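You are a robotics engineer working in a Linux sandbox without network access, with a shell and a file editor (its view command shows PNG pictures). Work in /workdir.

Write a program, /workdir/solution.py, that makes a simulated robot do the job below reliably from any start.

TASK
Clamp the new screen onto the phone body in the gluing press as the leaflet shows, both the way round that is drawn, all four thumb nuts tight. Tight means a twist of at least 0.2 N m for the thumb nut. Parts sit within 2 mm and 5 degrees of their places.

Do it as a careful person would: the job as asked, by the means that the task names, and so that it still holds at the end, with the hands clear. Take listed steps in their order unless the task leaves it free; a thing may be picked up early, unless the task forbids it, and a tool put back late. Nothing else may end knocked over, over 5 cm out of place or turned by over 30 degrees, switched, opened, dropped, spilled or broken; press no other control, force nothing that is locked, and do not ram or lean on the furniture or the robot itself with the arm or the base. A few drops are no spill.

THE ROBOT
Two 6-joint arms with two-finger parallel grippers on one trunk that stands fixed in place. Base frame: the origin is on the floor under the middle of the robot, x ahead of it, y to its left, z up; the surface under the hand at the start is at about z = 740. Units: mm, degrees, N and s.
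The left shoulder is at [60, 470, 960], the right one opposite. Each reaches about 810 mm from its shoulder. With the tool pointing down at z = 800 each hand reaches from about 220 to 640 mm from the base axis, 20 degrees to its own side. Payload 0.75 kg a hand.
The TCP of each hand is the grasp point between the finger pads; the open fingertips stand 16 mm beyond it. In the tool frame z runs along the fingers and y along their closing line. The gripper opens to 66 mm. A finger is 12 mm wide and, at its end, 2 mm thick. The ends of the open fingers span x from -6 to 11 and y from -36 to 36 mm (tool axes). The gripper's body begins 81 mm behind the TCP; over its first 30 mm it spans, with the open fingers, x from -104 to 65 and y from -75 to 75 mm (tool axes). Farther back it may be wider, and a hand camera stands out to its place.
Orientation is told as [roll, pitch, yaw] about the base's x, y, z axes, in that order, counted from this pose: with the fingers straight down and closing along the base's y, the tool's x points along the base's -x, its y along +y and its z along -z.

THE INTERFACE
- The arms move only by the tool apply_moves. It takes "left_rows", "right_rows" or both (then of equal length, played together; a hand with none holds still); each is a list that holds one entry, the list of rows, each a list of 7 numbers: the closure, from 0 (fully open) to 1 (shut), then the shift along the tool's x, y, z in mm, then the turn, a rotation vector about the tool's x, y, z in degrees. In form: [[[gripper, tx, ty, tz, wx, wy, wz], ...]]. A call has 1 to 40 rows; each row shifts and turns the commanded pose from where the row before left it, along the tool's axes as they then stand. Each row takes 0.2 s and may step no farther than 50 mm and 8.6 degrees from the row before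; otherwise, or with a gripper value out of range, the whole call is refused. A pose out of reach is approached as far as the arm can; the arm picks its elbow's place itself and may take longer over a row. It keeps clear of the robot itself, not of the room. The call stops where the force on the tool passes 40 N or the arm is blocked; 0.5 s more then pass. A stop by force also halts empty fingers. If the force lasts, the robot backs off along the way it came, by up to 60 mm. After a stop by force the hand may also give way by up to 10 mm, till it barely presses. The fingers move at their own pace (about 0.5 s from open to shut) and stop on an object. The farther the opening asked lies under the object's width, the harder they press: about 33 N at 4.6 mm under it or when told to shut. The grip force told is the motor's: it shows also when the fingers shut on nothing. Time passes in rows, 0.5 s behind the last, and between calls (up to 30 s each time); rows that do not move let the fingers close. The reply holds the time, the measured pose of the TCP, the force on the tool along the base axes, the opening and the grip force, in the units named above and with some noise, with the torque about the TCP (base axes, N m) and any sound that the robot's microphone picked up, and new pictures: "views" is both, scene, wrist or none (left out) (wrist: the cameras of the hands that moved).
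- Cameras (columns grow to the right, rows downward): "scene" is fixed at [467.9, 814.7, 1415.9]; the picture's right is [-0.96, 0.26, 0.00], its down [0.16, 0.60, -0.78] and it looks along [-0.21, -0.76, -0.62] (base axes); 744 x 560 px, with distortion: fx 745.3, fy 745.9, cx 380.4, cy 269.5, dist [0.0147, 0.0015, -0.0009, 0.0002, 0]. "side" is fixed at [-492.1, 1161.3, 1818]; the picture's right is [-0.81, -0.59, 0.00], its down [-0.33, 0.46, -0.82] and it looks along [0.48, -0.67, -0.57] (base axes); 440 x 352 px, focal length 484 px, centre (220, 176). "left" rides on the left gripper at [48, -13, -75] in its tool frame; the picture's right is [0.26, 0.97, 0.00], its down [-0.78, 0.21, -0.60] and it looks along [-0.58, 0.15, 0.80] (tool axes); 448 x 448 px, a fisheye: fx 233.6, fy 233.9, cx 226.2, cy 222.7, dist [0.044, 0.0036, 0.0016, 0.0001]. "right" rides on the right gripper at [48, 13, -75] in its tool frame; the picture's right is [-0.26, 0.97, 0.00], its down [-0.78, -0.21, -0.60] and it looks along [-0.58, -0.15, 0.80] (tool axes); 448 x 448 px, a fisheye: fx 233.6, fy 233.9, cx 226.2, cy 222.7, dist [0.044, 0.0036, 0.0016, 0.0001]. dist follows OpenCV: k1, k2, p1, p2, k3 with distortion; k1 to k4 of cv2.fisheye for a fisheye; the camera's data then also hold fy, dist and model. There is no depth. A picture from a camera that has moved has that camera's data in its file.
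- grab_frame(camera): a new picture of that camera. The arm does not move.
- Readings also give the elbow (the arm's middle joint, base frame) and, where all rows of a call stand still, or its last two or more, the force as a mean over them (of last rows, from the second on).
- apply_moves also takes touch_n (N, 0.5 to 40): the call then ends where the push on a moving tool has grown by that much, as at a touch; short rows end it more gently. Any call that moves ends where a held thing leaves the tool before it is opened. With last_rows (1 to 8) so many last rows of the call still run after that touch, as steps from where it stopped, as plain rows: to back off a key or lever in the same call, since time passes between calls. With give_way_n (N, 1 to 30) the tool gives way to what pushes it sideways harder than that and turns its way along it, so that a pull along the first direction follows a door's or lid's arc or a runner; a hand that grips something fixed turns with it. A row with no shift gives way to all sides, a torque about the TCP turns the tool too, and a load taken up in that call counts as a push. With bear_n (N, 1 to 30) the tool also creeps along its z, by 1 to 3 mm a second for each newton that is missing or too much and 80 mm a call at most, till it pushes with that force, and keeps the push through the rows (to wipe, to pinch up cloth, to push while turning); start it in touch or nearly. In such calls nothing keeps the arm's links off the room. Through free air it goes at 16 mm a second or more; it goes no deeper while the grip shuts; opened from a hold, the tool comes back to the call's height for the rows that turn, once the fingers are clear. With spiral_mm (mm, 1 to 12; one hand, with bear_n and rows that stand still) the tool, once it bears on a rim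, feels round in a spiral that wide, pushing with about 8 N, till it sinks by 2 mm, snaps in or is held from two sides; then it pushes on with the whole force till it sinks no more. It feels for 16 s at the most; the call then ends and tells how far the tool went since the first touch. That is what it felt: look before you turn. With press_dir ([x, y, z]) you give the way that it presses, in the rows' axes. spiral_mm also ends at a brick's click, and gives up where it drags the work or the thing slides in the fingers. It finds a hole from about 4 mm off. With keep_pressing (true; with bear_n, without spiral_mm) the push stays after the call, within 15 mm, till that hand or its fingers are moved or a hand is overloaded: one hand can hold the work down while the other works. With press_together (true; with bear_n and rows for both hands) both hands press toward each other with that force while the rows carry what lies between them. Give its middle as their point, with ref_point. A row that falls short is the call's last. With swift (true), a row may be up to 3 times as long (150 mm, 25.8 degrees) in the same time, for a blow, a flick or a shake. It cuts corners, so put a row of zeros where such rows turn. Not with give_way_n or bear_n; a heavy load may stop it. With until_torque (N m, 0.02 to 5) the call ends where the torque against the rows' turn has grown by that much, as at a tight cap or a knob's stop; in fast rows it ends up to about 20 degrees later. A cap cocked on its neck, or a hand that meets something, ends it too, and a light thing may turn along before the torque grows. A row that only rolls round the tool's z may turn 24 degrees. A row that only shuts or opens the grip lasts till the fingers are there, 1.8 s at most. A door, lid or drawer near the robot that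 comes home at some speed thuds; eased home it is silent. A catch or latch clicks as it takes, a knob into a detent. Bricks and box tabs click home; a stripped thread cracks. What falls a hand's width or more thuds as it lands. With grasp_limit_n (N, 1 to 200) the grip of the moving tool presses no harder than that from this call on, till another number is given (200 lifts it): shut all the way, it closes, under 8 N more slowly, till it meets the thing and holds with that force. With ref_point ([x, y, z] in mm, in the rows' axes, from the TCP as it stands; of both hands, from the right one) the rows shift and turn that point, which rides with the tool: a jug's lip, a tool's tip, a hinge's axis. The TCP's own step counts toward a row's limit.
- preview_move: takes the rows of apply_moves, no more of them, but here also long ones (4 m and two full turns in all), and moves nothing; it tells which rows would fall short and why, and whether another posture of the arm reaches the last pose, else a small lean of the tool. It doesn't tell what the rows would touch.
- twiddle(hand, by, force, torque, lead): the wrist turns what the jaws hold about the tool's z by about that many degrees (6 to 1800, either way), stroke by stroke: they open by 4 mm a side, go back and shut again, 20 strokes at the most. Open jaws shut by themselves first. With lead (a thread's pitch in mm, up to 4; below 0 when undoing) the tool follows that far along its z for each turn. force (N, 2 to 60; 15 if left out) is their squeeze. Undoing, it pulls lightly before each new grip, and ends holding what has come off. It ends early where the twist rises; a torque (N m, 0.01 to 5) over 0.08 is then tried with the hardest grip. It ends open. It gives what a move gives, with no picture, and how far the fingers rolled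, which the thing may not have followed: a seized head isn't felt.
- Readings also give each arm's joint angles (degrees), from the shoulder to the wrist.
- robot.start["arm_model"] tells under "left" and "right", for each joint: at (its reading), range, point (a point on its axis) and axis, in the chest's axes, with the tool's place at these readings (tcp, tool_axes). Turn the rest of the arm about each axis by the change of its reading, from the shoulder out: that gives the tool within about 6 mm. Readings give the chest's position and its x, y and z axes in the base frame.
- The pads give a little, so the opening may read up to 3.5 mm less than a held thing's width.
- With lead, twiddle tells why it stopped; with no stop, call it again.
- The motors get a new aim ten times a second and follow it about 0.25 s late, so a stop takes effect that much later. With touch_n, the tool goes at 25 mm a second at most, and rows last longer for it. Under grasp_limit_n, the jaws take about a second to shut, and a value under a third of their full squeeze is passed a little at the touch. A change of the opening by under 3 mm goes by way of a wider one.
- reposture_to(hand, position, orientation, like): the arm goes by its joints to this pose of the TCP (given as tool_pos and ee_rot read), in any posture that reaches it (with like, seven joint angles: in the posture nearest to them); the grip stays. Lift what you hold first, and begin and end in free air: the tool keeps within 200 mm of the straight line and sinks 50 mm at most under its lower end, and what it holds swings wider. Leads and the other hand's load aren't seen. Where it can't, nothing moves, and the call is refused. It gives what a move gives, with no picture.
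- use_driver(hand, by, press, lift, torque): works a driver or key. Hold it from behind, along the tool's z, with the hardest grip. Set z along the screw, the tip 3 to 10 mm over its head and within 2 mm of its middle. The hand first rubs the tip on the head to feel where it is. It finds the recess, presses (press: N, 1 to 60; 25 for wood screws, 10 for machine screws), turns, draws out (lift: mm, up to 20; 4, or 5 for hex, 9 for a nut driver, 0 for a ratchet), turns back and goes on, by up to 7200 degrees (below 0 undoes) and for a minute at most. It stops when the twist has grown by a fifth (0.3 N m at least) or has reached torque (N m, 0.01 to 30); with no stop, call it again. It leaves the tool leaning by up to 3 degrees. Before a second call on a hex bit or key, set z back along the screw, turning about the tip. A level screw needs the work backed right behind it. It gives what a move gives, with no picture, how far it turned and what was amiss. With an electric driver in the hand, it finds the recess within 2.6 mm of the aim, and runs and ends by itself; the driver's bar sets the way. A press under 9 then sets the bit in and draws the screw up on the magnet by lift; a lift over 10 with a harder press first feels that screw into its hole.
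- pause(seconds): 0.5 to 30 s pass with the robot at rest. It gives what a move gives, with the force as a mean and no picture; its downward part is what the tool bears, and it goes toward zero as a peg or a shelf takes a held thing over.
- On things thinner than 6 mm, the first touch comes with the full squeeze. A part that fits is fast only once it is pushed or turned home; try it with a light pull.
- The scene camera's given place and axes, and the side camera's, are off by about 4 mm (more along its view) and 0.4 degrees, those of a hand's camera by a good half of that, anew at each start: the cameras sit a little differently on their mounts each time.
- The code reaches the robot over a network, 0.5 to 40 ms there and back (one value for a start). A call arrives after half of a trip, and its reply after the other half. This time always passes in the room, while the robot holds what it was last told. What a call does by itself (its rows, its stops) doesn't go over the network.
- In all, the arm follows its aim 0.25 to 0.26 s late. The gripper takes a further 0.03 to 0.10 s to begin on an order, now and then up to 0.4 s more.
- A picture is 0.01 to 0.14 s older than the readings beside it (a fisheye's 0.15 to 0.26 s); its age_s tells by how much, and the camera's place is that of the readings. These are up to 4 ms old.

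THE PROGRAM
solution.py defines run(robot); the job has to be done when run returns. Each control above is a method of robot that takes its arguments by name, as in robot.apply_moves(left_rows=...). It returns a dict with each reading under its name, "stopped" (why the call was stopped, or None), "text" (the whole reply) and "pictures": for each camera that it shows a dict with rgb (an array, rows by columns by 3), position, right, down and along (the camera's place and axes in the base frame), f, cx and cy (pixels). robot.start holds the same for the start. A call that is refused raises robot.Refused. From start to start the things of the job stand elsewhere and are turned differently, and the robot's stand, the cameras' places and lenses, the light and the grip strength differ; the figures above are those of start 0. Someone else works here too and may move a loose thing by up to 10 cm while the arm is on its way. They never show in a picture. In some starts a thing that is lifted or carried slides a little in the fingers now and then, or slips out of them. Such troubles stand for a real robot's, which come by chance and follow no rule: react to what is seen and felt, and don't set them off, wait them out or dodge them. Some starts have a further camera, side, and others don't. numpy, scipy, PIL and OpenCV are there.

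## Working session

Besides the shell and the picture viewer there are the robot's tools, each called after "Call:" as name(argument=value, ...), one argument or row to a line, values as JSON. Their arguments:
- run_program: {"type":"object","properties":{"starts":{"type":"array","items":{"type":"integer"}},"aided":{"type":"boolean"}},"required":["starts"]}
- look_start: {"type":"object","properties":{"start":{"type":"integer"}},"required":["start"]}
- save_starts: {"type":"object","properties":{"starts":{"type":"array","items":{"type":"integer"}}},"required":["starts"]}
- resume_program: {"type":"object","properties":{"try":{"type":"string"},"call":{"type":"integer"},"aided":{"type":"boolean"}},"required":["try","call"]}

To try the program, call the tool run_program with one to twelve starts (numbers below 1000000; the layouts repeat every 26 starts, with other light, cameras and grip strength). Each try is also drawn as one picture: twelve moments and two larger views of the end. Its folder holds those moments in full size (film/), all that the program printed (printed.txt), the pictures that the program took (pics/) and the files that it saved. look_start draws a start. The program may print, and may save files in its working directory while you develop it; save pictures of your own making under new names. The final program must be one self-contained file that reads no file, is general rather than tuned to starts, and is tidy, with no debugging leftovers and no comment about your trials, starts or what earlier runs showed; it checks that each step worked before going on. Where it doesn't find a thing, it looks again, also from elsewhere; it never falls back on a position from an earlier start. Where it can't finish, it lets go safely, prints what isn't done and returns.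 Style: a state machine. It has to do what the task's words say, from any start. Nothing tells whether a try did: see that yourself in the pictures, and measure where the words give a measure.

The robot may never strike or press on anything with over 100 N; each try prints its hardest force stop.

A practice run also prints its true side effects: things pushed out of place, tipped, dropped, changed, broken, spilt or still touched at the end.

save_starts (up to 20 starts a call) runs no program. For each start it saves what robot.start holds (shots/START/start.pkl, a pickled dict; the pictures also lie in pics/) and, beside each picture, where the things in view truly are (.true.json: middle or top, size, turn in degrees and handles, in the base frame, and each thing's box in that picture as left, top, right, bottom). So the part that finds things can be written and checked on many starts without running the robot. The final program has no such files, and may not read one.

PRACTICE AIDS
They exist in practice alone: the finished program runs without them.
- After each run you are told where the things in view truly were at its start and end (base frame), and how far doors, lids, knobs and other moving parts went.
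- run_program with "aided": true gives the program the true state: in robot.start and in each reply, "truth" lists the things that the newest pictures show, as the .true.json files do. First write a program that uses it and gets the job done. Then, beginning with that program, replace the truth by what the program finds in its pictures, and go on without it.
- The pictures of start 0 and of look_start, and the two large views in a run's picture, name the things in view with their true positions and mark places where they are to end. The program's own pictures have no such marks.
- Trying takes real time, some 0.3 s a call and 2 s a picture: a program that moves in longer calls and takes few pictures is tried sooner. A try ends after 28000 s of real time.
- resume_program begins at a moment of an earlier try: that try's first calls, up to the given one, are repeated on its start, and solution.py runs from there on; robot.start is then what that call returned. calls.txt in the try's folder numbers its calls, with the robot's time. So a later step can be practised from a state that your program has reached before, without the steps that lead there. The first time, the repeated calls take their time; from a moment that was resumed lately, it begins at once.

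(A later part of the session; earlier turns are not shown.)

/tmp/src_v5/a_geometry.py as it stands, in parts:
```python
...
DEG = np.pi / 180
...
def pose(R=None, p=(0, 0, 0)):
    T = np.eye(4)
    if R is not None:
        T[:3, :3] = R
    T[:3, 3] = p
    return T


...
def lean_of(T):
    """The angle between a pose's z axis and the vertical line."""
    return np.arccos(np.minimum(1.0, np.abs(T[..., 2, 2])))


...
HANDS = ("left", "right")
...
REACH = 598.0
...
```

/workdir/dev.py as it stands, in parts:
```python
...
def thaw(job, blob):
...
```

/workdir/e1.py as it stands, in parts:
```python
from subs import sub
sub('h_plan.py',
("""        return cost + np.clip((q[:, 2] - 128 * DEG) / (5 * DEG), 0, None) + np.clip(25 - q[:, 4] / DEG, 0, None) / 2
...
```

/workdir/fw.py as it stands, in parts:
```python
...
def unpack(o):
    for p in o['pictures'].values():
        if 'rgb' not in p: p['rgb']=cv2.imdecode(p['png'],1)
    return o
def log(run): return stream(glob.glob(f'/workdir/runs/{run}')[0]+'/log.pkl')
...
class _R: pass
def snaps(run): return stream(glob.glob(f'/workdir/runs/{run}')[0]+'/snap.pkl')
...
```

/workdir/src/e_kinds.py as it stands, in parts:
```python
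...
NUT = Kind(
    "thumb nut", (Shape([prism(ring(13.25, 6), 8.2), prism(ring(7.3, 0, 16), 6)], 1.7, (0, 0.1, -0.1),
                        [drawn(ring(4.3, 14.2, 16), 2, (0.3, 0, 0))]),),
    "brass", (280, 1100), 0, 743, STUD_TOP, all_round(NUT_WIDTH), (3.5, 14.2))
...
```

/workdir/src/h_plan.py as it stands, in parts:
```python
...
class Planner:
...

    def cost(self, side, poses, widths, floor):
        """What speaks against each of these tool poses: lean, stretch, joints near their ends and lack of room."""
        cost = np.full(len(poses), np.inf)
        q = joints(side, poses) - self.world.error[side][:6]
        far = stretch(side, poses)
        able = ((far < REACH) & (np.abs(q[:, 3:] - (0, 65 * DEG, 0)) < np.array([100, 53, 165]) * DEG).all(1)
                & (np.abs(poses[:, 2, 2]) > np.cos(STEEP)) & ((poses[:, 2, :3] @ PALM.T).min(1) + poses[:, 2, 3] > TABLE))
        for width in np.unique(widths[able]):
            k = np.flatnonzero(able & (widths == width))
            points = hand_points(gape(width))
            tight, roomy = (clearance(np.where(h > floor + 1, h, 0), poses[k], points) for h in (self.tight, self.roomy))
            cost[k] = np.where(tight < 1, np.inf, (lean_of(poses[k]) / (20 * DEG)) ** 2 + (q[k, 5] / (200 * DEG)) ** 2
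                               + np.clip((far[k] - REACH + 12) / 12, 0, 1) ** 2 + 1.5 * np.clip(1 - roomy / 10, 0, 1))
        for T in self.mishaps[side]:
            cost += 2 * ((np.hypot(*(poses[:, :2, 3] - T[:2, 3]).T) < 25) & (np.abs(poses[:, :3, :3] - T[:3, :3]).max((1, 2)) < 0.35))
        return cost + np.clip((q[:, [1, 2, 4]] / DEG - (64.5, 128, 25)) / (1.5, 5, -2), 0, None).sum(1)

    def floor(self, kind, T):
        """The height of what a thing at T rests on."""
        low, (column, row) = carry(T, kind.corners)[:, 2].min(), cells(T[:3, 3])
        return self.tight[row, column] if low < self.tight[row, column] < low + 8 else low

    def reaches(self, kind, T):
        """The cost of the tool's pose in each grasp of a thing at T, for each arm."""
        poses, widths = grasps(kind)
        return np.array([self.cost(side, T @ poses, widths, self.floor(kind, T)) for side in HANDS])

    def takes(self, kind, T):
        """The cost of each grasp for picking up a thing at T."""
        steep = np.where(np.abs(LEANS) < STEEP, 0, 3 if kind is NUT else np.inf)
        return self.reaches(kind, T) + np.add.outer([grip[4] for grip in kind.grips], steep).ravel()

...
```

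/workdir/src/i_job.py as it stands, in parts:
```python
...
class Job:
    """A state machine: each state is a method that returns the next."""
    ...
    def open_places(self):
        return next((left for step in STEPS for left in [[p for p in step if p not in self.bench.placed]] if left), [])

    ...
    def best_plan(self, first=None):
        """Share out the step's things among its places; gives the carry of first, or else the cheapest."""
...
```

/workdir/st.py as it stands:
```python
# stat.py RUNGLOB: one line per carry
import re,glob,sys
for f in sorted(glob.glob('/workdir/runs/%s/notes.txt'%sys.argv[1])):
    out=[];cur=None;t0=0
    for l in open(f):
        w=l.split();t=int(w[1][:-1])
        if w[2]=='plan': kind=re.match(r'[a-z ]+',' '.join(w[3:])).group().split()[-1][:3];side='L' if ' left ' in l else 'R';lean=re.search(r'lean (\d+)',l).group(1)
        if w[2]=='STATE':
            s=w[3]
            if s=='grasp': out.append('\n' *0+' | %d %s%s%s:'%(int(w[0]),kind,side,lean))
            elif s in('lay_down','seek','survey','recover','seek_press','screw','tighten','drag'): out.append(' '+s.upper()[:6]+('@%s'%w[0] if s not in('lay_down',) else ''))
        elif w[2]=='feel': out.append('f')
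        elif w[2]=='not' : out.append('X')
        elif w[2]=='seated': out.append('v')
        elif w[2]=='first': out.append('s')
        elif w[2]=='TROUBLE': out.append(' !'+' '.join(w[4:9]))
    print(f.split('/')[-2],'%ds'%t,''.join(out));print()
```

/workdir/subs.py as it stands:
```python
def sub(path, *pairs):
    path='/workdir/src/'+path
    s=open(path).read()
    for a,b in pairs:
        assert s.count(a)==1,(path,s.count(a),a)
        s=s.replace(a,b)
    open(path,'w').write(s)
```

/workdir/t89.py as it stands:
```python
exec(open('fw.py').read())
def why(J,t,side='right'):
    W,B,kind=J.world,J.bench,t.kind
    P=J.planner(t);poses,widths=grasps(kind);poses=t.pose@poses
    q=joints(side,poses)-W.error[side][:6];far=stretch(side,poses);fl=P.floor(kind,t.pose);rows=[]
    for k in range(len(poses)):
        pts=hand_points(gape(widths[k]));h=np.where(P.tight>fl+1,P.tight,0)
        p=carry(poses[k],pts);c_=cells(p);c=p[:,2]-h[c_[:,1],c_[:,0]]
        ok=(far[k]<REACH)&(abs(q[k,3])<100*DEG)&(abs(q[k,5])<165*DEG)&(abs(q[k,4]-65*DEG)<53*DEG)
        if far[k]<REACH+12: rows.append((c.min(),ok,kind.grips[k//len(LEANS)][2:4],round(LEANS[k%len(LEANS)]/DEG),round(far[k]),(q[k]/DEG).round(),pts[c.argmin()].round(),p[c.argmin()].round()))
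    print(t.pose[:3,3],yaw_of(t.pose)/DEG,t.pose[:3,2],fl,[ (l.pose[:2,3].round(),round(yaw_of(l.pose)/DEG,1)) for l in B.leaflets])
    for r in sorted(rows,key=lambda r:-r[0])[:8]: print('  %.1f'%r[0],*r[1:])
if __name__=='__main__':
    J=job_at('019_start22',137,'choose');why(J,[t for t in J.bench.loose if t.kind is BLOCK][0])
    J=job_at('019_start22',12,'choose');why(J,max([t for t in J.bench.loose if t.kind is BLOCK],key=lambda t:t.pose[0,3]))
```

```bash
cd /workdir && python st.py '019_start24' | tr '|' '\n' | tail -9; grep -n "plan thumb" runs/019_start24/notes.txt; cat > t96.py <<'EOF'
exec(open('t89.py').read().split("if __name__")[0])
run='019_start24';L=log(run)[:1]
for s in snaps(run):
    if s[1]!='choose': continue
    r=_R();r.start=unpack(L[0]);J=Job(r);thaw(J,s[2]);pl=J.open_places()
    if pl and pl[0].kind is NUT:
        ts=[t for t in J.bench.loose if t.kind is NUT]
        print(s[0],[(t.pose[:3,3].round().tolist(),round(float(J.best_plan(t).cost))) for t in ts])
        if len(ts)==4: why(J,ts[3]);why(J,ts[3],'left')
EOF
python t96.py
```

```text
 394 wasL0:v 
 428 wasR14: LAY_DO 
 446 wasL7:fv 
 479 nutL14:sv SCREW@498 
 537 nutR14:sv SCREW@563 
 621 nutR27:XsXsXsv SCREW@672 SURVEY@738 
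 747 nutR39: LAY_DO 
 766 nutL0:sv SCREW@786 TIGHTE@823 TIGHTE@865 TIGHTE@895 TIGHTE@910 TIGHTE@942 TIGHTE@988 TIGHTE@1001 TIGHTE@1028

709:478 717s plan thumb nut [402.51 -73.64 741.  ] left cost 2.5 lean 14 width 26 place [-92.  -34.3]
712:479 720s plan thumb nut [417.63 -59.92 743.13] left cost 2.3 lean 14 width 26 place [-92.  -34.3]
781:535 840s plan thumb nut [ 329.42 -183.07  743.84] right cost 3.6 lean 14 width 26 place [ 92.  -34.3]
784:537 850s plan thumb nut [ 335.77 -177.9   744.32] right cost 4.4 lean 14 width 26 place [ 92.  -34.3]
886:619 993s plan thumb nut [ 647.34 -223.31  741.  ] right cost 15.3 lean 39 width 26 place [92.  34.3]
889:621 1001s plan thumb nut [ 649.35 -216.86  739.75] right cost 10.3 lean 27 width 26 place [92.  34.3]
1027:738 1205s plan thumb nut [ 660.83 -162.77  741.  ] left cost 1000.0 lean 0 width 26 place [-92.   34.3]
1038:746 1250s plan thumb nut [ 670.87 -155.22  741.  ] right cost 13.6 lean 27 width 26 spot [274.97  21.03]
1041:747 1259s plan thumb nut [ 663.34 -157.09  740.15] right cost 17.9 lean 39 width 26 spot [274.97  21.03]
1061:764 1282s plan thumb nut [278.85  22.92 742.83] left cost 0.7 lean 0 width 26 place [-92.   34.3]
1064:766 1292s plan thumb nut [279.46  19.56 739.91] left cost 0.7 lean 0 width 26 place [-92.   34.3]
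478 [([403.0, -74.0, 741.0], 4), ([329.0, -183.0, 744.0], 4), ([647.0, -223.0, 741.0], 15), ([661.0, -163.0, 741.0], 1000)]
[ 660.83 -162.77  741.  ] -0.07373467085452963 [ 0. -0.  1.] 740.9875961660825 [(array([550., 106.]), np.float64(-0.1)), (array([ 557., -472.]), np.float64(0.3))]
  15.7 False (195, 26.5) 57 512 [  33.   58.   77. -128.   16.  -45.] [ -22.   75. -105.] [ 574. -264.  794.]
  15.1 False (15, 26.5) -57 512 [  33.   57.   76. -127.   16.  134.] [-22.  75. -78.] [ 581. -106.  818.]
  4.1 False (15, 26.5) -69 502 [  33.   61.   80. -153.   32.  160.] [  22.  -75. -105.] [ 568. -265.  772.]
  2.3 False (195, 26.5) 69 502 [  33.   61.   80. -153.   32.  -20.] [ -22.   75. -105.] [ 567. -265.  770.]
  -0.4 True (195, 26.5) 45 531 [  32.   57.   69.  -51.   15. -123.] [ 22. -75. -78.] [ 593. -103.  830.]
  -2.8 True (15, 26.5) -45 532 [ 32.  57.  69. -50.  15.  56.] [-22.  75. -78.] [ 595. -103.  831.]
  -15.2 True (195, 26.5) 39 546 [  31.   58.   63.  -29.   23. -145.] [ 22. -75. -78.] [ 602. -101.  834.]
  -17.9 True (15, 26.5) -39 547 [ 31.  58.  63. -28.  24.  35.] [-22.  75. -78.] [ 603. -101.  836.]
[ 660.83 -162.77  741.  ] -0.07373467085452963 [ 0. -0.  1.] 740.9875961660825 [(array([550., 106.]), np.float64(-0.1)), (array([ 557., -472.]), np.float64(0.3))]
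498 [([329.0, -183.0, 744.0], 4), ([647.0, -223.0, 741.0], 15), ([661.0, -163.0, 741.0], 1000)]
535 [([329.0, -183.0, 744.0], 4), ([647.0, -223.0, 741.0], 15), ([661.0, -163.0, 741.0], 1000)]
563 [([647.0, -223.0, 741.0], 15), ([661.0, -163.0, 741.0], 1000)]
619 [([647.0, -223.0, 741.0], 15), ([661.0, -163.0, 741.0], 1000)]
672 [([661.0, -163.0, 741.0], 1000)]
738 [([661.0, -163.0, 741.0], 1000)]
746 [([671.0, -155.0, 741.0], 16)]
```

```bash
cd /workdir && cat > e4.py <<'EOF'
from subs import sub
sub('h_plan.py',
('''    def cost(self, side, poses, widths, floor):
        """What speaks against each of these tool poses: lean, stretch, joints near their ends and lack of room."""
''','''    def cost(self, side, poses, widths, floor, give=0):
        """What speaks against each of these tool poses: lean, stretch, joints near their ends and lack of room.

        As a last resort, the hand may use up so much (give) of the map's margins.
        """
'''),
('''            cost[k] = np.where(tight < 1, np.inf, (lean_of(poses[k]) / (20 * DEG)) ** 2 + (q[k, 5] / (200 * DEG)) ** 2
                               + np.clip((far[k] - REACH + 12) / 12, 0, 1) ** 2 + 1.5 * np.clip(1 - roomy / 10, 0, 1))
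''','''            cramped = np.where(tight < 1 - give, np.inf, (tight < 1) * (25 - 3 * tight) + 1.5 * np.clip(1 - roomy / 10, 0, 1))
            cost[k] = (cramped + (lean_of(poses[k]) / (20 * DEG)) ** 2 + (q[k, 5] / (200 * DEG)) ** 2
                       + np.clip((far[k] - REACH + 12) / 12, 0, 1) ** 2)
'''),
('''    def reaches(self, kind, T):''','''    def reaches(self, kind, T, give=0):'''),
('''widths, self.floor(kind, T)) for side in HANDS])''','''widths, self.floor(kind, T), give) for side in HANDS])'''),
('''        return self.reaches(kind, T) + np.add.outer''','''        return self.reaches(kind, T, 6) + np.add.outer'''))
EOF
python e4.py && python t96.py | grep -v '^ ' && ./build.sh && cp -r src /tmp/src_v6
```

```text
478 [([403.0, -74.0, 741.0], 4), ([329.0, -183.0, 744.0], 4), ([647.0, -223.0, 741.0], 15), ([661.0, -163.0, 741.0], 52)]
[ 660.83 -162.77  741.  ] -0.07373467085452963 [ 0. -0.  1.] 740.9875961660825 [(array([550., 106.]), np.float64(-0.1)), (array([ 557., -472.]), np.float64(0.3))]
[ 660.83 -162.77  741.  ] -0.07373467085452963 [ 0. -0.  1.] 740.9875961660825 [(array([550., 106.]), np.float64(-0.1)), (array([ 557., -472.]), np.float64(0.3))]
498 [([329.0, -183.0, 744.0], 4), ([647.0, -223.0, 741.0], 15), ([661.0, -163.0, 741.0], 51)]
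535 [([329.0, -183.0, 744.0], 4), ([647.0, -223.0, 741.0], 15), ([661.0, -163.0, 741.0], 51)]
563 [([647.0, -223.0, 741.0], 15), ([661.0, -163.0, 741.0], 52)]
619 [([647.0, -223.0, 741.0], 15), ([661.0, -163.0, 741.0], 52)]
672 [([661.0, -163.0, 741.0], 52)]
738 [([661.0, -163.0, 741.0], 52)]
746 [([671.0, -155.0, 741.0], 16)]
```

Call:
run_program(
  starts=[10,11,14,15,19,22,0,1,4,7,9,12],
  aided=true,
)

```text
start 10: the program ran to its end; ended at 1519 s after 873 calls; force stops 0; side effects: none; picture: runs/020_start10/film.png
truly, at the start (base frame, mm): press base middle [505.0, 15.0, 767.0], turned -90.0 degrees; corner block middle [406.0, -299.0, 748.0], turned 174.0 degrees; nylon washer middle [331.0, -212.0, 755.0], turned -90.0 degrees; corner block middle [298.0, -302.0, 748.0], turned -115.0 degrees; nylon washer middle [397.0, -212.0, 755.0], turned -90.0 degrees; corner block middle [661.0, -240.0, 748.0], turned 141.0 degrees; nylon washer middle [463.0, -212.0, 755.0], turned -90.0 degrees; corner block middle [502.0, -122.0, 753.0], turned 99.0 degrees; nylon washer middle [529.0, -212.0, 755.0], turned -90.0 degrees; silicone pad middle [354.0, 283.0, 755.0], turned -4.0 degrees; silicone pad middle [507.0, 273.0, 755.0], turned -4.0 degrees; phone body middle [501.0, 183.0, 757.0], turned 176.0 degrees; new screen middle [348.0, 194.0, 754.0], turned 176.0 degrees; pressure plate middle [336.0, 10.0, 756.0], turned -95.0 degrees; thumb nut middle [356.0, -289.0, 747.0], turned -93.0 degrees; thumb nut middle [721.0, -242.0, 747.0], turned -172.0 degrees
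truly, at the end (base frame, mm): press base middle [498.0, 16.0, 767.0], turned -89.0 degrees; corner block middle [471.0, -47.0, 762.0], turned -179.0 degrees; nylon washer middle [530.0, 108.0, 785.0], turned -53.0 degrees; corner block middle [528.0, -46.0, 762.0], turned -89.0 degrees; nylon washer middle [463.0, 108.0, 785.0], turned -66.0 degrees; corner block middle [525.0, 79.0, 762.0], turned 2.0 degrees; nylon washer middle [466.0, -76.0, 785.0], turned -63.0 degrees; corner block middle [469.0, 78.0, 762.0], turned 91.0 degrees; nylon washer middle [534.0, -75.0, 785.0], turned -65.0 degrees; silicone pad middle [499.0, 15.0, 756.0], turned 91.0 degrees; silicone pad middle [498.0, 17.0, 772.0], turned -89.0 degrees; phone body middle [497.0, 16.0, 763.0], turned -89.0 degrees; new screen middle [499.0, 15.0, 768.0], turned -89.0 degrees; pressure plate middle [499.0, 17.0, 791.0], turned -89.0 degrees; thumb nut middle [531.0, 109.0, 800.0], turned -138.0 degrees; thumb nut middle [463.0, 107.0, 794.0], turned -105.0 degrees
745 1183s TROUBLE the left arm was stopped: stopped in row 1 (left hand): the held thing left the tool; the commanded pose is now the measured one
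857 1460s TROUBLE the left arm was stopped: stopped in row 5 (left hand): the held thing left the tool; the commanded pose is now the measured one
Not done: 4 x thumb nut
cpu 290 s

start 11: the program ran to its end; ended at 1752 s after 1138 calls; force stops 0; side effects: none; picture: runs/020_start11/film.png
truly, at the start (base frame, mm): press base middle [470.0, 58.0, 767.0], turned -87.0 degrees; corner block middle [400.0, -122.0, 753.0], turned 101.0 degrees; nylon washer middle [281.0, -162.0, 755.0], turned -90.0 degrees; corner block middle [346.0, -101.0, 753.0], turned 0.0 degrees; nylon washer middle [347.0, -162.0, 755.0], turned -90.0 degrees; corner block middle [502.0, -257.0, 748.0], turned -68.0 degrees; nylon washer middle [413.0, -162.0, 755.0], turned -90.0 degrees; corner block middle [472.0, -113.0, 753.0], turned -170.0 degrees; nylon washer middle [479.0, -162.0, 755.0], turned -90.0 degrees; silicone pad middle [303.0, 336.0, 755.0], turned 0.0 degrees; silicone pad middle [457.0, 336.0, 755.0], turned 0.0 degrees; phone body middle [457.0, 246.0, 757.0], turned -180.0 degrees; new screen middle [303.0, 246.0, 754.0], turned -180.0 degrees; pressure plate middle [299.0, 56.0, 756.0], turned -90.0 degrees; thumb nut middle [293.0, -232.0, 750.0], turned -57.0 degrees; thumb nut middle [397.0, -255.0, 747.0], turned 82.0 degrees
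truly, at the end (base frame, mm): press base middle [463.0, 56.0, 767.0], turned -86.0 degrees; corner block middle [438.0, -8.0, 762.0], turned -176.0 degrees; nylon washer middle [502.0, -34.0, 785.0], turned -157.0 degrees; corner block middle [486.0, 120.0, 762.0], turned 4.0 degrees; nylon washer middle [435.0, -38.0, 785.0], turned -110.0 degrees; corner block middle [494.0, -5.0, 762.0], turned -86.0 degrees; corner block middle [430.0, 116.0, 762.0], turned 94.0 degrees; silicone pad middle [463.0, 56.0, 772.0], turned -86.0 degrees; silicone pad middle [462.0, 56.0, 756.0], turned -86.0 degrees; phone body middle [463.0, 55.0, 763.0], turned -86.0 degrees; new screen middle [462.0, 57.0, 768.0], turned -86.0 degrees; pressure plate middle [463.0, 55.0, 791.0], turned -86.0 degrees; thumb nut middle [503.0, -34.0, 794.0], turned 109.0 degrees; thumb nut middle [490.0, 150.0, 794.0], turned 170.0 degrees; thumb nut middle [435.0, -38.0, 794.0], turned -94.0 degrees; thumb nut middle [422.0, 145.0, 794.0], turned 63.0 degrees
cpu 191 s

start 14: the program ran to its end; ended at 1997 s after 1388 calls; force stops 0; side effects: none; picture: runs/020_start14/film.png
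truly, at the start (base frame, mm): press base middle [566.0, 7.0, 767.0], turned -88.0 degrees; corner block middle [403.0, -133.0, 753.0], turned -55.0 degrees; nylon washer middle [381.0, -212.0, 755.0], turned -90.0 degrees; corner block middle [685.0, -308.0, 748.0], turned 19.0 degrees; nylon washer middle [447.0, -212.0, 755.0], turned -90.0 degrees; corner block middle [507.0, -259.0, 753.0], turned -141.0 degrees; nylon washer middle [513.0, -212.0, 755.0], turned -90.0 degrees; corner block middle [581.0, -148.0, 753.0], turned -180.0 degrees; nylon washer middle [579.0, -212.0, 755.0], turned -90.0 degrees; silicone pad middle [395.0, 277.0, 755.0], turned 1.0 degrees; silicone pad middle [549.0, 279.0, 755.0], turned 1.0 degrees; phone body middle [550.0, 189.0, 757.0], turned -179.0 degrees; new screen middle [396.0, 187.0, 754.0], turned -179.0 degrees; pressure plate middle [424.0, 32.0, 756.0], turned -91.0 degrees; thumb nut middle [454.0, -138.0, 752.0], turned 163.0 degrees; thumb nut middle [415.0, -290.0, 747.0], turned 139.0 degrees
truly, at the end (base frame, mm): press base middle [555.0, 7.0, 767.0], turned -86.0 degrees; corner block middle [579.0, 71.0, 762.0], turned 4.0 degrees; nylon washer middle [515.0, 96.0, 785.0], turned -6.0 degrees; corner block middle [523.0, 67.0, 762.0], turned 94.0 degrees; nylon washer middle [595.0, -83.0, 785.0], turned 113.0 degrees; corner block middle [588.0, -53.0, 762.0], turned -86.0 degrees; nylon washer middle [583.0, 100.0, 785.0], turned -4.0 degrees; corner block middle [532.0, -57.0, 762.0], turned -176.0 degrees; nylon washer middle [527.0, -88.0, 785.0], turned -81.0 degrees; silicone pad middle [555.0, 6.0, 756.0], turned 94.0 degrees; silicone pad middle [556.0, 6.0, 772.0], turned -86.0 degrees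; phone body middle [556.0, 6.0, 763.0], turned -86.0 degrees; new screen middle [555.0, 7.0, 768.0], turned -86.0 degrees; pressure plate middle [554.0, 5.0, 791.0], turned -86.0 degrees; thumb nut middle [528.0, -88.0, 794.0], turned -129.0 degrees; thumb nut middle [515.0, 96.0, 794.0], turned -102.0 degrees
cpu 193 s

start 15: the program ran to its end; ended at 871 s after 581 calls; force stops 0; side effects: none; picture: runs/020_start15/film.png
truly, at the start (base frame, mm): press base middle [500.0, -23.0, 767.0], turned -88.0 degrees; corner block middle [372.0, -195.0, 753.0], turned -18.0 degrees; nylon washer middle [331.0, -262.0, 755.0], turned -90.0 degrees; corner block middle [384.0, -301.0, 753.0], turned -97.0 degrees; nylon washer middle [397.0, -262.0, 755.0], turned -90.0 degrees; corner block middle [449.0, -213.0, 753.0], turned 56.0 degrees; nylon washer middle [463.0, -262.0, 755.0], turned -90.0 degrees; corner block middle [542.0, -177.0, 753.0], turned -102.0 degrees; nylon washer middle [529.0, -262.0, 755.0], turned -90.0 degrees; silicone pad middle [366.0, 234.0, 755.0], turned -1.0 degrees; silicone pad middle [520.0, 233.0, 755.0], turned -1.0 degrees; phone body middle [519.0, 143.0, 757.0], turned 179.0 degrees; new screen middle [365.0, 144.0, 754.0], turned 179.0 degrees; pressure plate middle [342.0, -38.0, 756.0], turned -92.0 degrees; thumb nut middle [646.0, -326.0, 747.0], turned -1.0 degrees; thumb nut middle [305.0, -203.0, 752.0], turned 169.0 degrees
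truly, at the end (base frame, mm): press base middle [500.0, -23.0, 767.0], turned -88.0 degrees; corner block middle [469.0, 38.0, 762.0], turned 92.0 degrees; nylon washer middle [532.0, 70.0, 785.0], turned -21.0 degrees; corner block middle [526.0, 40.0, 762.0], turned 2.0 degrees; nylon washer middle [468.0, -116.0, 785.0], turned -66.0 degrees; corner block middle [473.0, -87.0, 762.0], turned -178.0 degrees; nylon washer middle [536.0, -114.0, 785.0], turned -78.0 degrees; corner block middle [530.0, -85.0, 762.0], turned -88.0 degrees; nylon washer middle [464.0, 68.0, 785.0], turned -14.0 degrees; silicone pad middle [500.0, -23.0, 756.0], turned 92.0 degrees; silicone pad middle [500.0, -22.0, 772.0], turned -89.0 degrees; phone body middle [500.0, -24.0, 763.0], turned -89.0 degrees; new screen middle [500.0, -23.0, 768.0], turned -89.0 degrees; pressure plate middle [500.0, -23.0, 791.0], turned -88.0 degrees; thumb nut middle [646.0, -326.0, 747.0], turned -1.0 degrees; thumb nut middle [306.0, -202.0, 752.0], turned 169.0 degrees
132 277s TROUBLE the silicone pad is not where it was
270 491s TROUBLE the silicone pad is not where it was
295 524s TROUBLE the fingers missed the silicone pad
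312 544s TROUBLE the fingers missed the silicone pad
551 841s TROUBLE the right arm was stopped: out of reach
553 845s TROUBLE the right arm was stopped: out of reach
555 848s TROUBLE the right arm was stopped: out of reach
557 850s TROUBLE the right arm was stopped: out of reach
559 852s TROUBLE the right arm was stopped: out of reach
561 854s TROUBLE the right arm was stopped: out of reach
563 855s TROUBLE the right arm was stopped: out of reach
565 857s TROUBLE the right arm was stopped: out of reach
567 859s TROUBLE the right arm was stopped: out of reach
569 860s TROUBLE the right arm was stopped: out of reach
571 862s TROUBLE the right arm was stopped: out of reach
573 864s TROUBLE the right arm was stopped: out of reach
575 865s TROUBLE the right arm was stopped: out of reach
577 867s TROUBLE the right arm was stopped: out of reach
579 869s TROUBLE the right arm was stopped: out of reach
581 870s TROUBLE the right arm was stopped: out of reach
Not done: 4 x thumb nut
cpu 170 s

start 19: the program ran to its end; ended at 1638 s after 983 calls; force stops 1, the hardest at 40 N; side effects: none; picture: runs/020_start19/film.png
truly, at the start (base frame, mm): press base middle [458.0, 71.0, 767.0], turned -86.0 degrees; corner block middle [262.0, -108.0, 753.0], turned -40.0 degrees; nylon washer middle [281.0, -162.0, 755.0], turned -90.0 degrees; corner block middle [274.0, -256.0, 748.0], turned 85.0 degrees; nylon washer middle [347.0, -162.0, 755.0], turned -90.0 degrees; corner block middle [539.0, -211.0, 748.0], turned 178.0 degrees; nylon washer middle [413.0, -162.0, 755.0], turned -90.0 degrees; corner block middle [376.0, -211.0, 753.0], turned -7.0 degrees; nylon washer middle [479.0, -162.0, 755.0], turned -90.0 degrees; silicone pad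 middle [308.0, 332.0, 755.0], turned 1.0 degrees; silicone pad middle [462.0, 334.0, 755.0], turned 1.0 degrees; phone body middle [463.0, 244.0, 757.0], turned -179.0 degrees; new screen middle [309.0, 242.0, 754.0], turned -179.0 degrees; pressure plate middle [311.0, 67.0, 756.0], turned -95.0 degrees; thumb nut middle [400.0, -111.0, 752.0], turned 145.0 degrees; thumb nut middle [272.0, -209.0, 752.0], turned -97.0 degrees
truly, at the end (base frame, mm): press base middle [448.0, 72.0, 767.0], turned -87.0 degrees; corner block middle [473.0, 136.0, 762.0], turned 4.0 degrees; nylon washer middle [476.0, 166.0, 785.0], turned -66.0 degrees; corner block middle [416.0, 133.0, 762.0], turned 93.0 degrees; nylon washer middle [419.0, -22.0, 785.0], turned -81.0 degrees; corner block middle [423.0, 8.0, 762.0], turned -177.0 degrees; nylon washer middle [408.0, 162.0, 785.0], turned -20.0 degrees; corner block middle [480.0, 12.0, 762.0], turned -87.0 degrees; nylon washer middle [487.0, -18.0, 785.0], turned -63.0 degrees; silicone pad middle [449.0, 72.0, 772.0], turned -87.0 degrees; silicone pad middle [448.0, 72.0, 756.0], turned -87.0 degrees; phone body middle [448.0, 72.0, 763.0], turned -87.0 degrees; new screen middle [449.0, 72.0, 768.0], turned -87.0 degrees; pressure plate middle [447.0, 72.0, 791.0], turned -87.0 degrees; thumb nut middle [409.0, 162.0, 794.0], turned 158.0 degrees; thumb nut middle [477.0, 166.0, 794.0], turned 114.0 degrees
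40 161s TROUBLE the corner block is not where it was
519 914s TROUBLE the right arm was stopped: stopped in row 2 (right hand): the force on the tool passed its limit at 40 N (the readings are from after the stop); the commanded pose is now the measured one
cpu 231 s

start 22: the program ran to its end; ended at 1705 s after 1078 calls; force stops 0; side effects: none; picture: runs/020_start22/film.png
truly, at the start (base frame, mm): press base middle [453.0, 64.0, 767.0], turned -76.0 degrees; corner block middle [280.0, -258.0, 748.0], turned -74.0 degrees; nylon washer middle [281.0, -162.0, 755.0], turned -90.0 degrees; corner block middle [638.0, -206.0, 748.0], turned -16.0 degrees; nylon washer middle [347.0, -162.0, 755.0], turned -90.0 degrees; corner block middle [441.0, -96.0, 753.0], turned 64.0 degrees; nylon washer middle [413.0, -162.0, 755.0], turned -90.0 degrees; corner block middle [565.0, -205.0, 748.0], turned 125.0 degrees; nylon washer middle [479.0, -162.0, 755.0], turned -90.0 degrees; silicone pad middle [284.0, 324.0, 755.0], turned 3.0 degrees; silicone pad middle [438.0, 332.0, 755.0], turned 3.0 degrees; phone body middle [443.0, 242.0, 757.0], turned -177.0 degrees; new screen middle [289.0, 234.0, 754.0], turned -177.0 degrees; pressure plate middle [296.0, 51.0, 756.0], turned -88.0 degrees; thumb nut middle [262.0, -109.0, 752.0], turned 39.0 degrees; thumb nut middle [454.0, -248.0, 747.0], turned 20.0 degrees
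truly, at the end (base frame, mm): press base middle [444.0, 62.0, 767.0], turned -76.0 degrees; corner block middle [486.0, 9.0, 762.0], turned -76.0 degrees; nylon washer middle [454.0, 160.0, 785.0], turned -41.0 degrees; corner block middle [401.0, 116.0, 762.0], turned 104.0 degrees; nylon washer middle [389.0, 143.0, 785.0], turned -70.0 degrees; corner block middle [431.0, -5.0, 762.0], turned -165.0 degrees; nylon washer middle [433.0, -36.0, 785.0], turned -69.0 degrees; corner block middle [456.0, 130.0, 762.0], turned 14.0 degrees; nylon washer middle [498.0, -18.0, 785.0], turned -113.0 degrees; silicone pad middle [445.0, 62.0, 772.0], turned -76.0 degrees; silicone pad middle [443.0, 63.0, 756.0], turned -76.0 degrees; phone body middle [444.0, 62.0, 763.0], turned -76.0 degrees; new screen middle [443.0, 62.0, 768.0], turned -76.0 degrees; pressure plate middle [443.0, 63.0, 791.0], turned -76.0 degrees; thumb nut middle [454.0, 160.0, 794.0], turned -107.0 degrees; thumb nut middle [388.0, 143.0, 794.0], turned -125.0 degrees
838 1398s TROUBLE the fingers missed the thumb nut
cpu 193 s

start 0: the program ran to its end; ended at 1603 s after 946 calls; force stops 0; side effects: none; picture: runs/020_start0/film.png
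truly, at the start (base frame, mm): press base middle [470.0, 66.0, 767.0], turned -87.0 degrees; corner block middle [552.0, -234.0, 748.0], turned -60.0 degrees; nylon washer middle [281.0, -162.0, 755.0], turned -90.0 degrees; corner block middle [430.0, -111.0, 753.0], turned -127.0 degrees; nylon washer middle [347.0, -162.0, 755.0], turned -90.0 degrees; corner block middle [273.0, -104.0, 753.0], turned -167.0 degrees; nylon washer middle [413.0, -162.0, 755.0], turned -90.0 degrees; corner block middle [370.0, -69.0, 752.0], turned 93.0 degrees; nylon washer middle [479.0, -162.0, 755.0], turned -90.0 degrees; silicone pad middle [287.0, 328.0, 755.0], turned 3.0 degrees; silicone pad middle [441.0, 335.0, 755.0], turned 3.0 degrees; phone body middle [445.0, 245.0, 757.0], turned -177.0 degrees; new screen middle [291.0, 238.0, 754.0], turned -177.0 degrees; pressure plate middle [288.0, 75.0, 756.0], turned -78.0 degrees; thumb nut middle [471.0, -260.0, 747.0], turned -70.0 degrees; thumb nut middle [432.0, -209.0, 752.0], turned 49.0 degrees
truly, at the end (base frame, mm): press base middle [463.0, 66.0, 767.0], turned -87.0 degrees; corner block middle [494.0, 5.0, 762.0], turned -87.0 degrees; nylon washer middle [492.0, 160.0, 785.0], turned -79.0 degrees; corner block middle [437.0, 2.0, 762.0], turned -178.0 degrees; nylon washer middle [433.0, -28.0, 785.0], turned -110.0 degrees; corner block middle [488.0, 129.0, 762.0], turned 3.0 degrees; nylon washer middle [424.0, 155.0, 785.0], turned -13.0 degrees; corner block middle [431.0, 126.0, 762.0], turned 93.0 degrees; nylon washer middle [501.0, -25.0, 785.0], turned -67.0 degrees; silicone pad middle [463.0, 66.0, 772.0], turned 93.0 degrees; silicone pad middle [463.0, 65.0, 756.0], turned -87.0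 degrees; phone body middle [463.0, 66.0, 763.0], turned -87.0 degrees; new screen middle [462.0, 65.0, 768.0], turned -87.0 degrees; pressure plate middle [462.0, 65.0, 791.0], turned -87.0 degrees; thumb nut middle [492.0, 159.0, 794.0], turned 153.0 degrees; thumb nut middle [424.0, 156.0, 794.0], turned -75.0 degrees
209 388s TROUBLE the left arm was stopped: stopped in row 8 (left hand): the held thing left the tool; the commanded pose is now the measured one
378 625s TROUBLE the fingers missed the washer
cpu 184 s

start 1: the program ran to its end; ended at 1636 s after 973 calls; force stops 0; side effects: none; picture: runs/020_start1/film.png
truly, at the start (base frame, mm): press base middle [492.0, 5.0, 767.0], turned -92.0 degrees; corner block middle [473.0, -303.0, 748.0], turned -109.0 degrees; nylon washer middle [331.0, -212.0, 755.0], turned -90.0 degrees; corner block middle [546.0, -289.0, 748.0], turned -149.0 degrees; nylon washer middle [397.0, -212.0, 755.0], turned -90.0 degrees; corner block middle [394.0, -253.0, 753.0], turned -108.0 degrees; nylon washer middle [463.0, -212.0, 755.0], turned -90.0 degrees; corner block middle [640.0, -278.0, 748.0], turned 129.0 degrees; nylon washer middle [529.0, -212.0, 755.0], turned -90.0 degrees; silicone pad middle [357.0, 284.0, 755.0], turned 0.0 degrees; silicone pad middle [511.0, 284.0, 755.0], turned 0.0 degrees; phone body middle [511.0, 194.0, 757.0], turned 180.0 degrees; new screen middle [357.0, 194.0, 754.0], turned 180.0 degrees; pressure plate middle [330.0, 0.0, 756.0], turned -85.0 degrees; thumb nut middle [306.0, -304.0, 747.0], turned -117.0 degrees; thumb nut middle [318.0, -256.0, 752.0], turned -178.0 degrees
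truly, at the end (base frame, mm): press base middle [487.0, 5.0, 767.0], turned -92.0 degrees; corner block middle [460.0, 68.0, 762.0], turned 88.0 degrees; nylon washer middle [455.0, 98.0, 785.0], turned -70.0 degrees; corner block middle [456.0, -57.0, 762.0], turned 178.0 degrees; nylon washer middle [524.0, 96.0, 785.0], turned -26.0 degrees; corner block middle [512.0, -59.0, 762.0], turned -92.0 degrees; nylon washer middle [449.0, -86.0, 785.0], turned -97.0 degrees; corner block middle [517.0, 66.0, 762.0], turned -2.0 degrees; nylon washer middle [517.0, -88.0, 785.0], turned -72.0 degrees; silicone pad middle [486.0, 4.0, 772.0], turned 88.0 degrees; silicone pad middle [487.0, 5.0, 756.0], turned 88.0 degrees; phone body middle [487.0, 4.0, 763.0], turned -92.0 degrees; new screen middle [487.0, 6.0, 768.0], turned -92.0 degrees; pressure plate middle [487.0, 6.0, 791.0], turned -92.0 degrees; thumb nut middle [456.0, 98.0, 794.0], turned 98.0 degrees; thumb nut middle [450.0, -86.0, 794.0], turned 93.0 degrees
155 328s TROUBLE the silicone pad is not where it was
237 453s TROUBLE the silicone pad is not where it was
609 1002s TROUBLE the right arm was stopped: stopped in row 21 (right hand): the held thing left the tool; the commanded pose is now the measured one
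cpu 225 s

start 4: the program ran to its end; ended at 826 s after 450 calls; force stops 0; side effects: none; picture: runs/020_start4/film.png
truly, at the start (base frame, mm): press base middle [500.0, 18.0, 767.0], turned -72.0 degrees; corner block middle [309.0, -254.0, 753.0], turned 26.0 degrees; nylon washer middle [331.0, -212.0, 755.0], turned -90.0 degrees; corner block middle [451.0, -153.0, 753.0], turned 160.0 degrees; nylon washer middle [397.0, -212.0, 755.0], turned -90.0 degrees; corner block middle [618.0, -307.0, 748.0], turned -62.0 degrees; nylon washer middle [463.0, -212.0, 755.0], turned -90.0 degrees; corner block middle [631.0, -247.0, 748.0], turned 178.0 degrees; nylon washer middle [529.0, -212.0, 755.0], turned -90.0 degrees; silicone pad middle [358.0, 275.0, 755.0], turned 0.0 degrees; silicone pad middle [512.0, 275.0, 755.0], turned 0.0 degrees; phone body middle [512.0, 185.0, 757.0], turned -180.0 degrees; new screen middle [358.0, 185.0, 754.0], turned -180.0 degrees; pressure plate middle [334.0, 31.0, 756.0], turned -92.0 degrees; thumb nut middle [379.0, -257.0, 752.0], turned 90.0 degrees; thumb nut middle [474.0, -291.0, 747.0], turned -58.0 degrees
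truly, at the end (base frame, mm): press base middle [500.0, 18.0, 767.0], turned -72.0 degrees; corner block middle [508.0, 87.0, 762.0], turned 18.0 degrees; nylon washer middle [326.0, -234.0, 747.0], turned -77.0 degrees; corner block middle [492.0, -50.0, 762.0], turned -162.0 degrees; nylon washer middle [496.0, -80.0, 785.0], turned -69.0 degrees; corner block middle [546.0, -33.0, 762.0], turned -72.0 degrees; nylon washer middle [560.0, -59.0, 785.0], turned -57.0 degrees; corner block middle [454.0, 69.0, 762.0], turned 108.0 degrees; nylon washer middle [505.0, 116.0, 785.0], turned 16.0 degrees; silicone pad middle [500.0, 18.0, 756.0], turned 108.0 degrees; silicone pad middle [501.0, 20.0, 772.0], turned -72.0 degrees; phone body middle [500.0, 17.0, 763.0], turned -72.0 degrees; new screen middle [500.0, 19.0, 768.0], turned -72.0 degrees; pressure plate middle [500.0, 17.0, 791.0], turned -72.0 degrees; thumb nut middle [377.0, -256.0, 752.0], turned 90.0 degrees; thumb nut middle [474.0, -291.0, 747.0], turned -58.0 degrees
382 615s TROUBLE the fingers missed the washer
447 819s TROUBLE the fingers missed the washer
Not done: 1 x washer
Not done: 4 x thumb nut
cpu 208 s

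start 7: the program ran to its end; ended at 1611 s after 1053 calls; force stops 0; side effects: none; picture: runs/020_start7/film.png
truly, at the start (base frame, mm): press base middle [508.0, 125.0, 767.0], turned -84.0 degrees; corner block middle [478.0, -210.0, 748.0], turned -171.0 degrees; nylon washer middle [331.0, -112.0, 755.0], turned -90.0 degrees; corner block middle [338.0, -46.0, 753.0], turned -27.0 degrees; nylon washer middle [397.0, -112.0, 755.0], turned -90.0 degrees; corner block middle [575.0, -144.0, 752.0], turned -4.0 degrees; nylon washer middle [463.0, -112.0, 755.0], turned -90.0 degrees; corner block middle [654.0, -217.0, 748.0], turned -37.0 degrees; nylon washer middle [529.0, -112.0, 755.0], turned -90.0 degrees; silicone pad middle [339.0, 377.0, 755.0], turned 2.0 degrees; silicone pad middle [493.0, 382.0, 755.0], turned 2.0 degrees; phone body middle [496.0, 292.0, 757.0], turned -178.0 degrees; new screen middle [342.0, 287.0, 754.0], turned -178.0 degrees; pressure plate middle [351.0, 98.0, 756.0], turned -92.0 degrees; thumb nut middle [407.0, -70.0, 752.0], turned 30.0 degrees; thumb nut middle [316.0, -201.0, 747.0], turned -135.0 degrees
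truly, at the end (base frame, mm): press base middle [503.0, 125.0, 767.0], turned -84.0 degrees; corner block middle [481.0, 61.0, 762.0], turned -174.0 degrees; nylon washer middle [460.0, 213.0, 785.0], turned -49.0 degrees; corner block middle [537.0, 66.0, 762.0], turned -85.0 degrees; nylon washer middle [546.0, 36.0, 785.0], turned -18.0 degrees; corner block middle [469.0, 185.0, 762.0], turned 95.0 degrees; nylon washer middle [478.0, 30.0, 785.0], turned -62.0 degrees; corner block middle [525.0, 190.0, 762.0], turned 6.0 degrees; nylon washer middle [528.0, 219.0, 785.0], turned -1.0 degrees; silicone pad middle [504.0, 125.0, 772.0], turned -85.0 degrees; silicone pad middle [503.0, 125.0, 756.0], turned -84.0 degrees; phone body middle [502.0, 126.0, 763.0], turned -84.0 degrees; new screen middle [504.0, 125.0, 768.0], turned -85.0 degrees; pressure plate middle [502.0, 124.0, 791.0], turned -84.0 degrees; thumb nut middle [546.0, 37.0, 794.0], turned 86.0 degrees; thumb nut middle [528.0, 220.0, 794.0], turned 86.0 degrees
988 1546s TROUBLE the right arm was stopped: out of reach
993 1550s TROUBLE the right arm was stopped: out of reach
998 1555s TROUBLE the right arm was stopped: out of reach
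1003 1560s TROUBLE the right arm was stopped: out of reach
1008 1564s TROUBLE the right arm was stopped: out of reach
1013 1568s TROUBLE the right arm was stopped: out of reach
1018 1573s TROUBLE the right arm was stopped: out of reach
1022 1577s TROUBLE the right arm was stopped: out of reach
1026 1580s TROUBLE the right arm was stopped: out of reach
1030 1584s TROUBLE the right arm was stopped: out of reach
1035 1588s TROUBLE the right arm was stopped: out of reach
1039 1592s TROUBLE the right arm was stopped: out of reach
1043 1596s TROUBLE the right arm was stopped: out of reach
1047 1600s TROUBLE the right arm was stopped: out of reach
Not done: 4 x thumb nut
cpu 209 s

start 9: the program ran to its end; ended at 1710 s after 1127 calls; force stops 0; side effects: none; picture: runs/020_start9/film.png
truly, at the start (base frame, mm): press base middle [523.0, 175.0, 767.0], turned -94.0 degrees; corner block middle [309.0, -7.0, 753.0], turned 129.0 degrees; nylon washer middle [331.0, -62.0, 755.0], turned -90.0 degrees; corner block middle [382.0, -19.0, 753.0], turned 46.0 degrees; nylon washer middle [397.0, -62.0, 755.0], turned -90.0 degrees; corner block middle [465.0, -1.0, 753.0], turned 90.0 degrees; nylon washer middle [463.0, -62.0, 755.0], turned -90.0 degrees; corner block middle [541.0, 10.0, 753.0], turned -95.0 degrees; nylon washer middle [529.0, -62.0, 755.0], turned -90.0 degrees; silicone pad middle [356.0, 426.0, 755.0], turned 0.0 degrees; silicone pad middle [510.0, 426.0, 755.0], turned 0.0 degrees; phone body middle [511.0, 336.0, 757.0], turned -180.0 degrees; new screen middle [357.0, 336.0, 754.0], turned -180.0 degrees; pressure plate middle [348.0, 158.0, 756.0], turned -104.0 degrees; thumb nut middle [330.0, -147.0, 747.0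], turned 68.0 degrees; thumb nut middle [504.0, -155.0, 747.0], turned -90.0 degrees
truly, at the end (base frame, mm): press base middle [518.0, 177.0, 767.0], turned -95.0 degrees; corner block middle [541.0, 113.0, 762.0], turned -95.0 degrees; nylon washer middle [492.0, 272.0, 785.0], turned -71.0 degrees; corner block middle [551.0, 237.0, 762.0], turned -5.0 degrees; nylon washer middle [476.0, 88.0, 785.0], turned -119.0 degrees; corner block middle [495.0, 242.0, 762.0], turned 85.0 degrees; nylon washer middle [559.0, 266.0, 785.0], turned 36.0 degrees; corner block middle [484.0, 118.0, 762.0], turned 175.0 degrees; nylon washer middle [544.0, 82.0, 785.0], turned -160.0 degrees; silicone pad middle [519.0, 178.0, 772.0], turned -95.0 degrees; silicone pad middle [518.0, 178.0, 756.0], turned -95.0 degrees; phone body middle [518.0, 177.0, 763.0], turned -95.0 degrees; new screen middle [517.0, 177.0, 768.0], turned -95.0 degrees; pressure plate middle [517.0, 176.0, 791.0], turned -95.0 degrees; thumb nut middle [544.0, 82.0, 794.0], turned 158.0 degrees; thumb nut middle [491.0, 271.0, 794.0], turned 112.0 degrees
186 355s TROUBLE the left arm was stopped: stopped in row 2 (left hand): the held thing left the tool; the commanded pose is now the measured one
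665 1005s TROUBLE the right arm was stopped: stopped in row 10 (right hand): the held thing left the tool; the commanded pose is now the measured one
cpu 194 s

start 12: the program ran to its end; ended at 1613 s after 1000 calls; force stops 0; side effects: none; picture: runs/020_start12/film.png
truly, at the start (base frame, mm): press base middle [484.0, -29.0, 767.0], turned -89.0 degrees; corner block middle [300.0, -207.0, 753.0], turned 22.0 degrees; nylon washer middle [323.0, -284.0, 755.0], turned -80.0 degrees; corner block middle [427.0, -180.0, 753.0], turned -84.0 degrees; nylon washer middle [388.0, -272.0, 755.0], turned -80.0 degrees; corner block middle [601.0, -352.0, 748.0], turned 142.0 degrees; nylon washer middle [453.0, -261.0, 755.0], turned -80.0 degrees; corner block middle [317.0, -330.0, 753.0], turned 147.0 degrees; nylon washer middle [518.0, -250.0, 755.0], turned -80.0 degrees; silicone pad middle [358.0, 225.0, 755.0], turned 0.0 degrees; silicone pad middle [512.0, 225.0, 755.0], turned 0.0 degrees; phone body middle [512.0, 135.0, 757.0], turned -180.0 degrees; new screen middle [358.0, 135.0, 754.0], turned -180.0 degrees; pressure plate middle [343.0, -19.0, 756.0], turned -93.0 degrees; thumb nut middle [573.0, -189.0, 747.0], turned -173.0 degrees; thumb nut middle [473.0, -328.0, 750.0], turned 26.0 degrees
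truly, at the end (base frame, mm): press base middle [472.0, -25.0, 767.0], turned -87.0 degrees; corner block middle [497.0, 38.0, 762.0], turned 3.0 degrees; nylon washer middle [510.0, -116.0, 785.0], turned -80.0 degrees; corner block middle [503.0, -86.0, 762.0], turned -87.0 degrees; nylon washer middle [442.0, -119.0, 785.0], turned -70.0 degrees; corner block middle [447.0, -89.0, 762.0], turned -178.0 degrees; nylon washer middle [433.0, 65.0, 785.0], turned -19.0 degrees; corner block middle [440.0, 35.0, 762.0], turned 93.0 degrees; nylon washer middle [500.0, 68.0, 785.0], turned -35.0 degrees; silicone pad middle [472.0, -26.0, 756.0], turned 93.0 degrees; silicone pad middle [471.0, -25.0, 772.0], turned -87.0 degrees; phone body middle [472.0, -25.0, 763.0], turned -87.0 degrees; new screen middle [472.0, -26.0, 768.0], turned -87.0 degrees; pressure plate middle [471.0, -24.0, 791.0], turned -87.0 degrees; thumb nut middle [442.0, -119.0, 794.0], turned -26.0 degrees; thumb nut middle [433.0, 65.0, 794.0], turned -143.0 degrees
cpu 189 s
```

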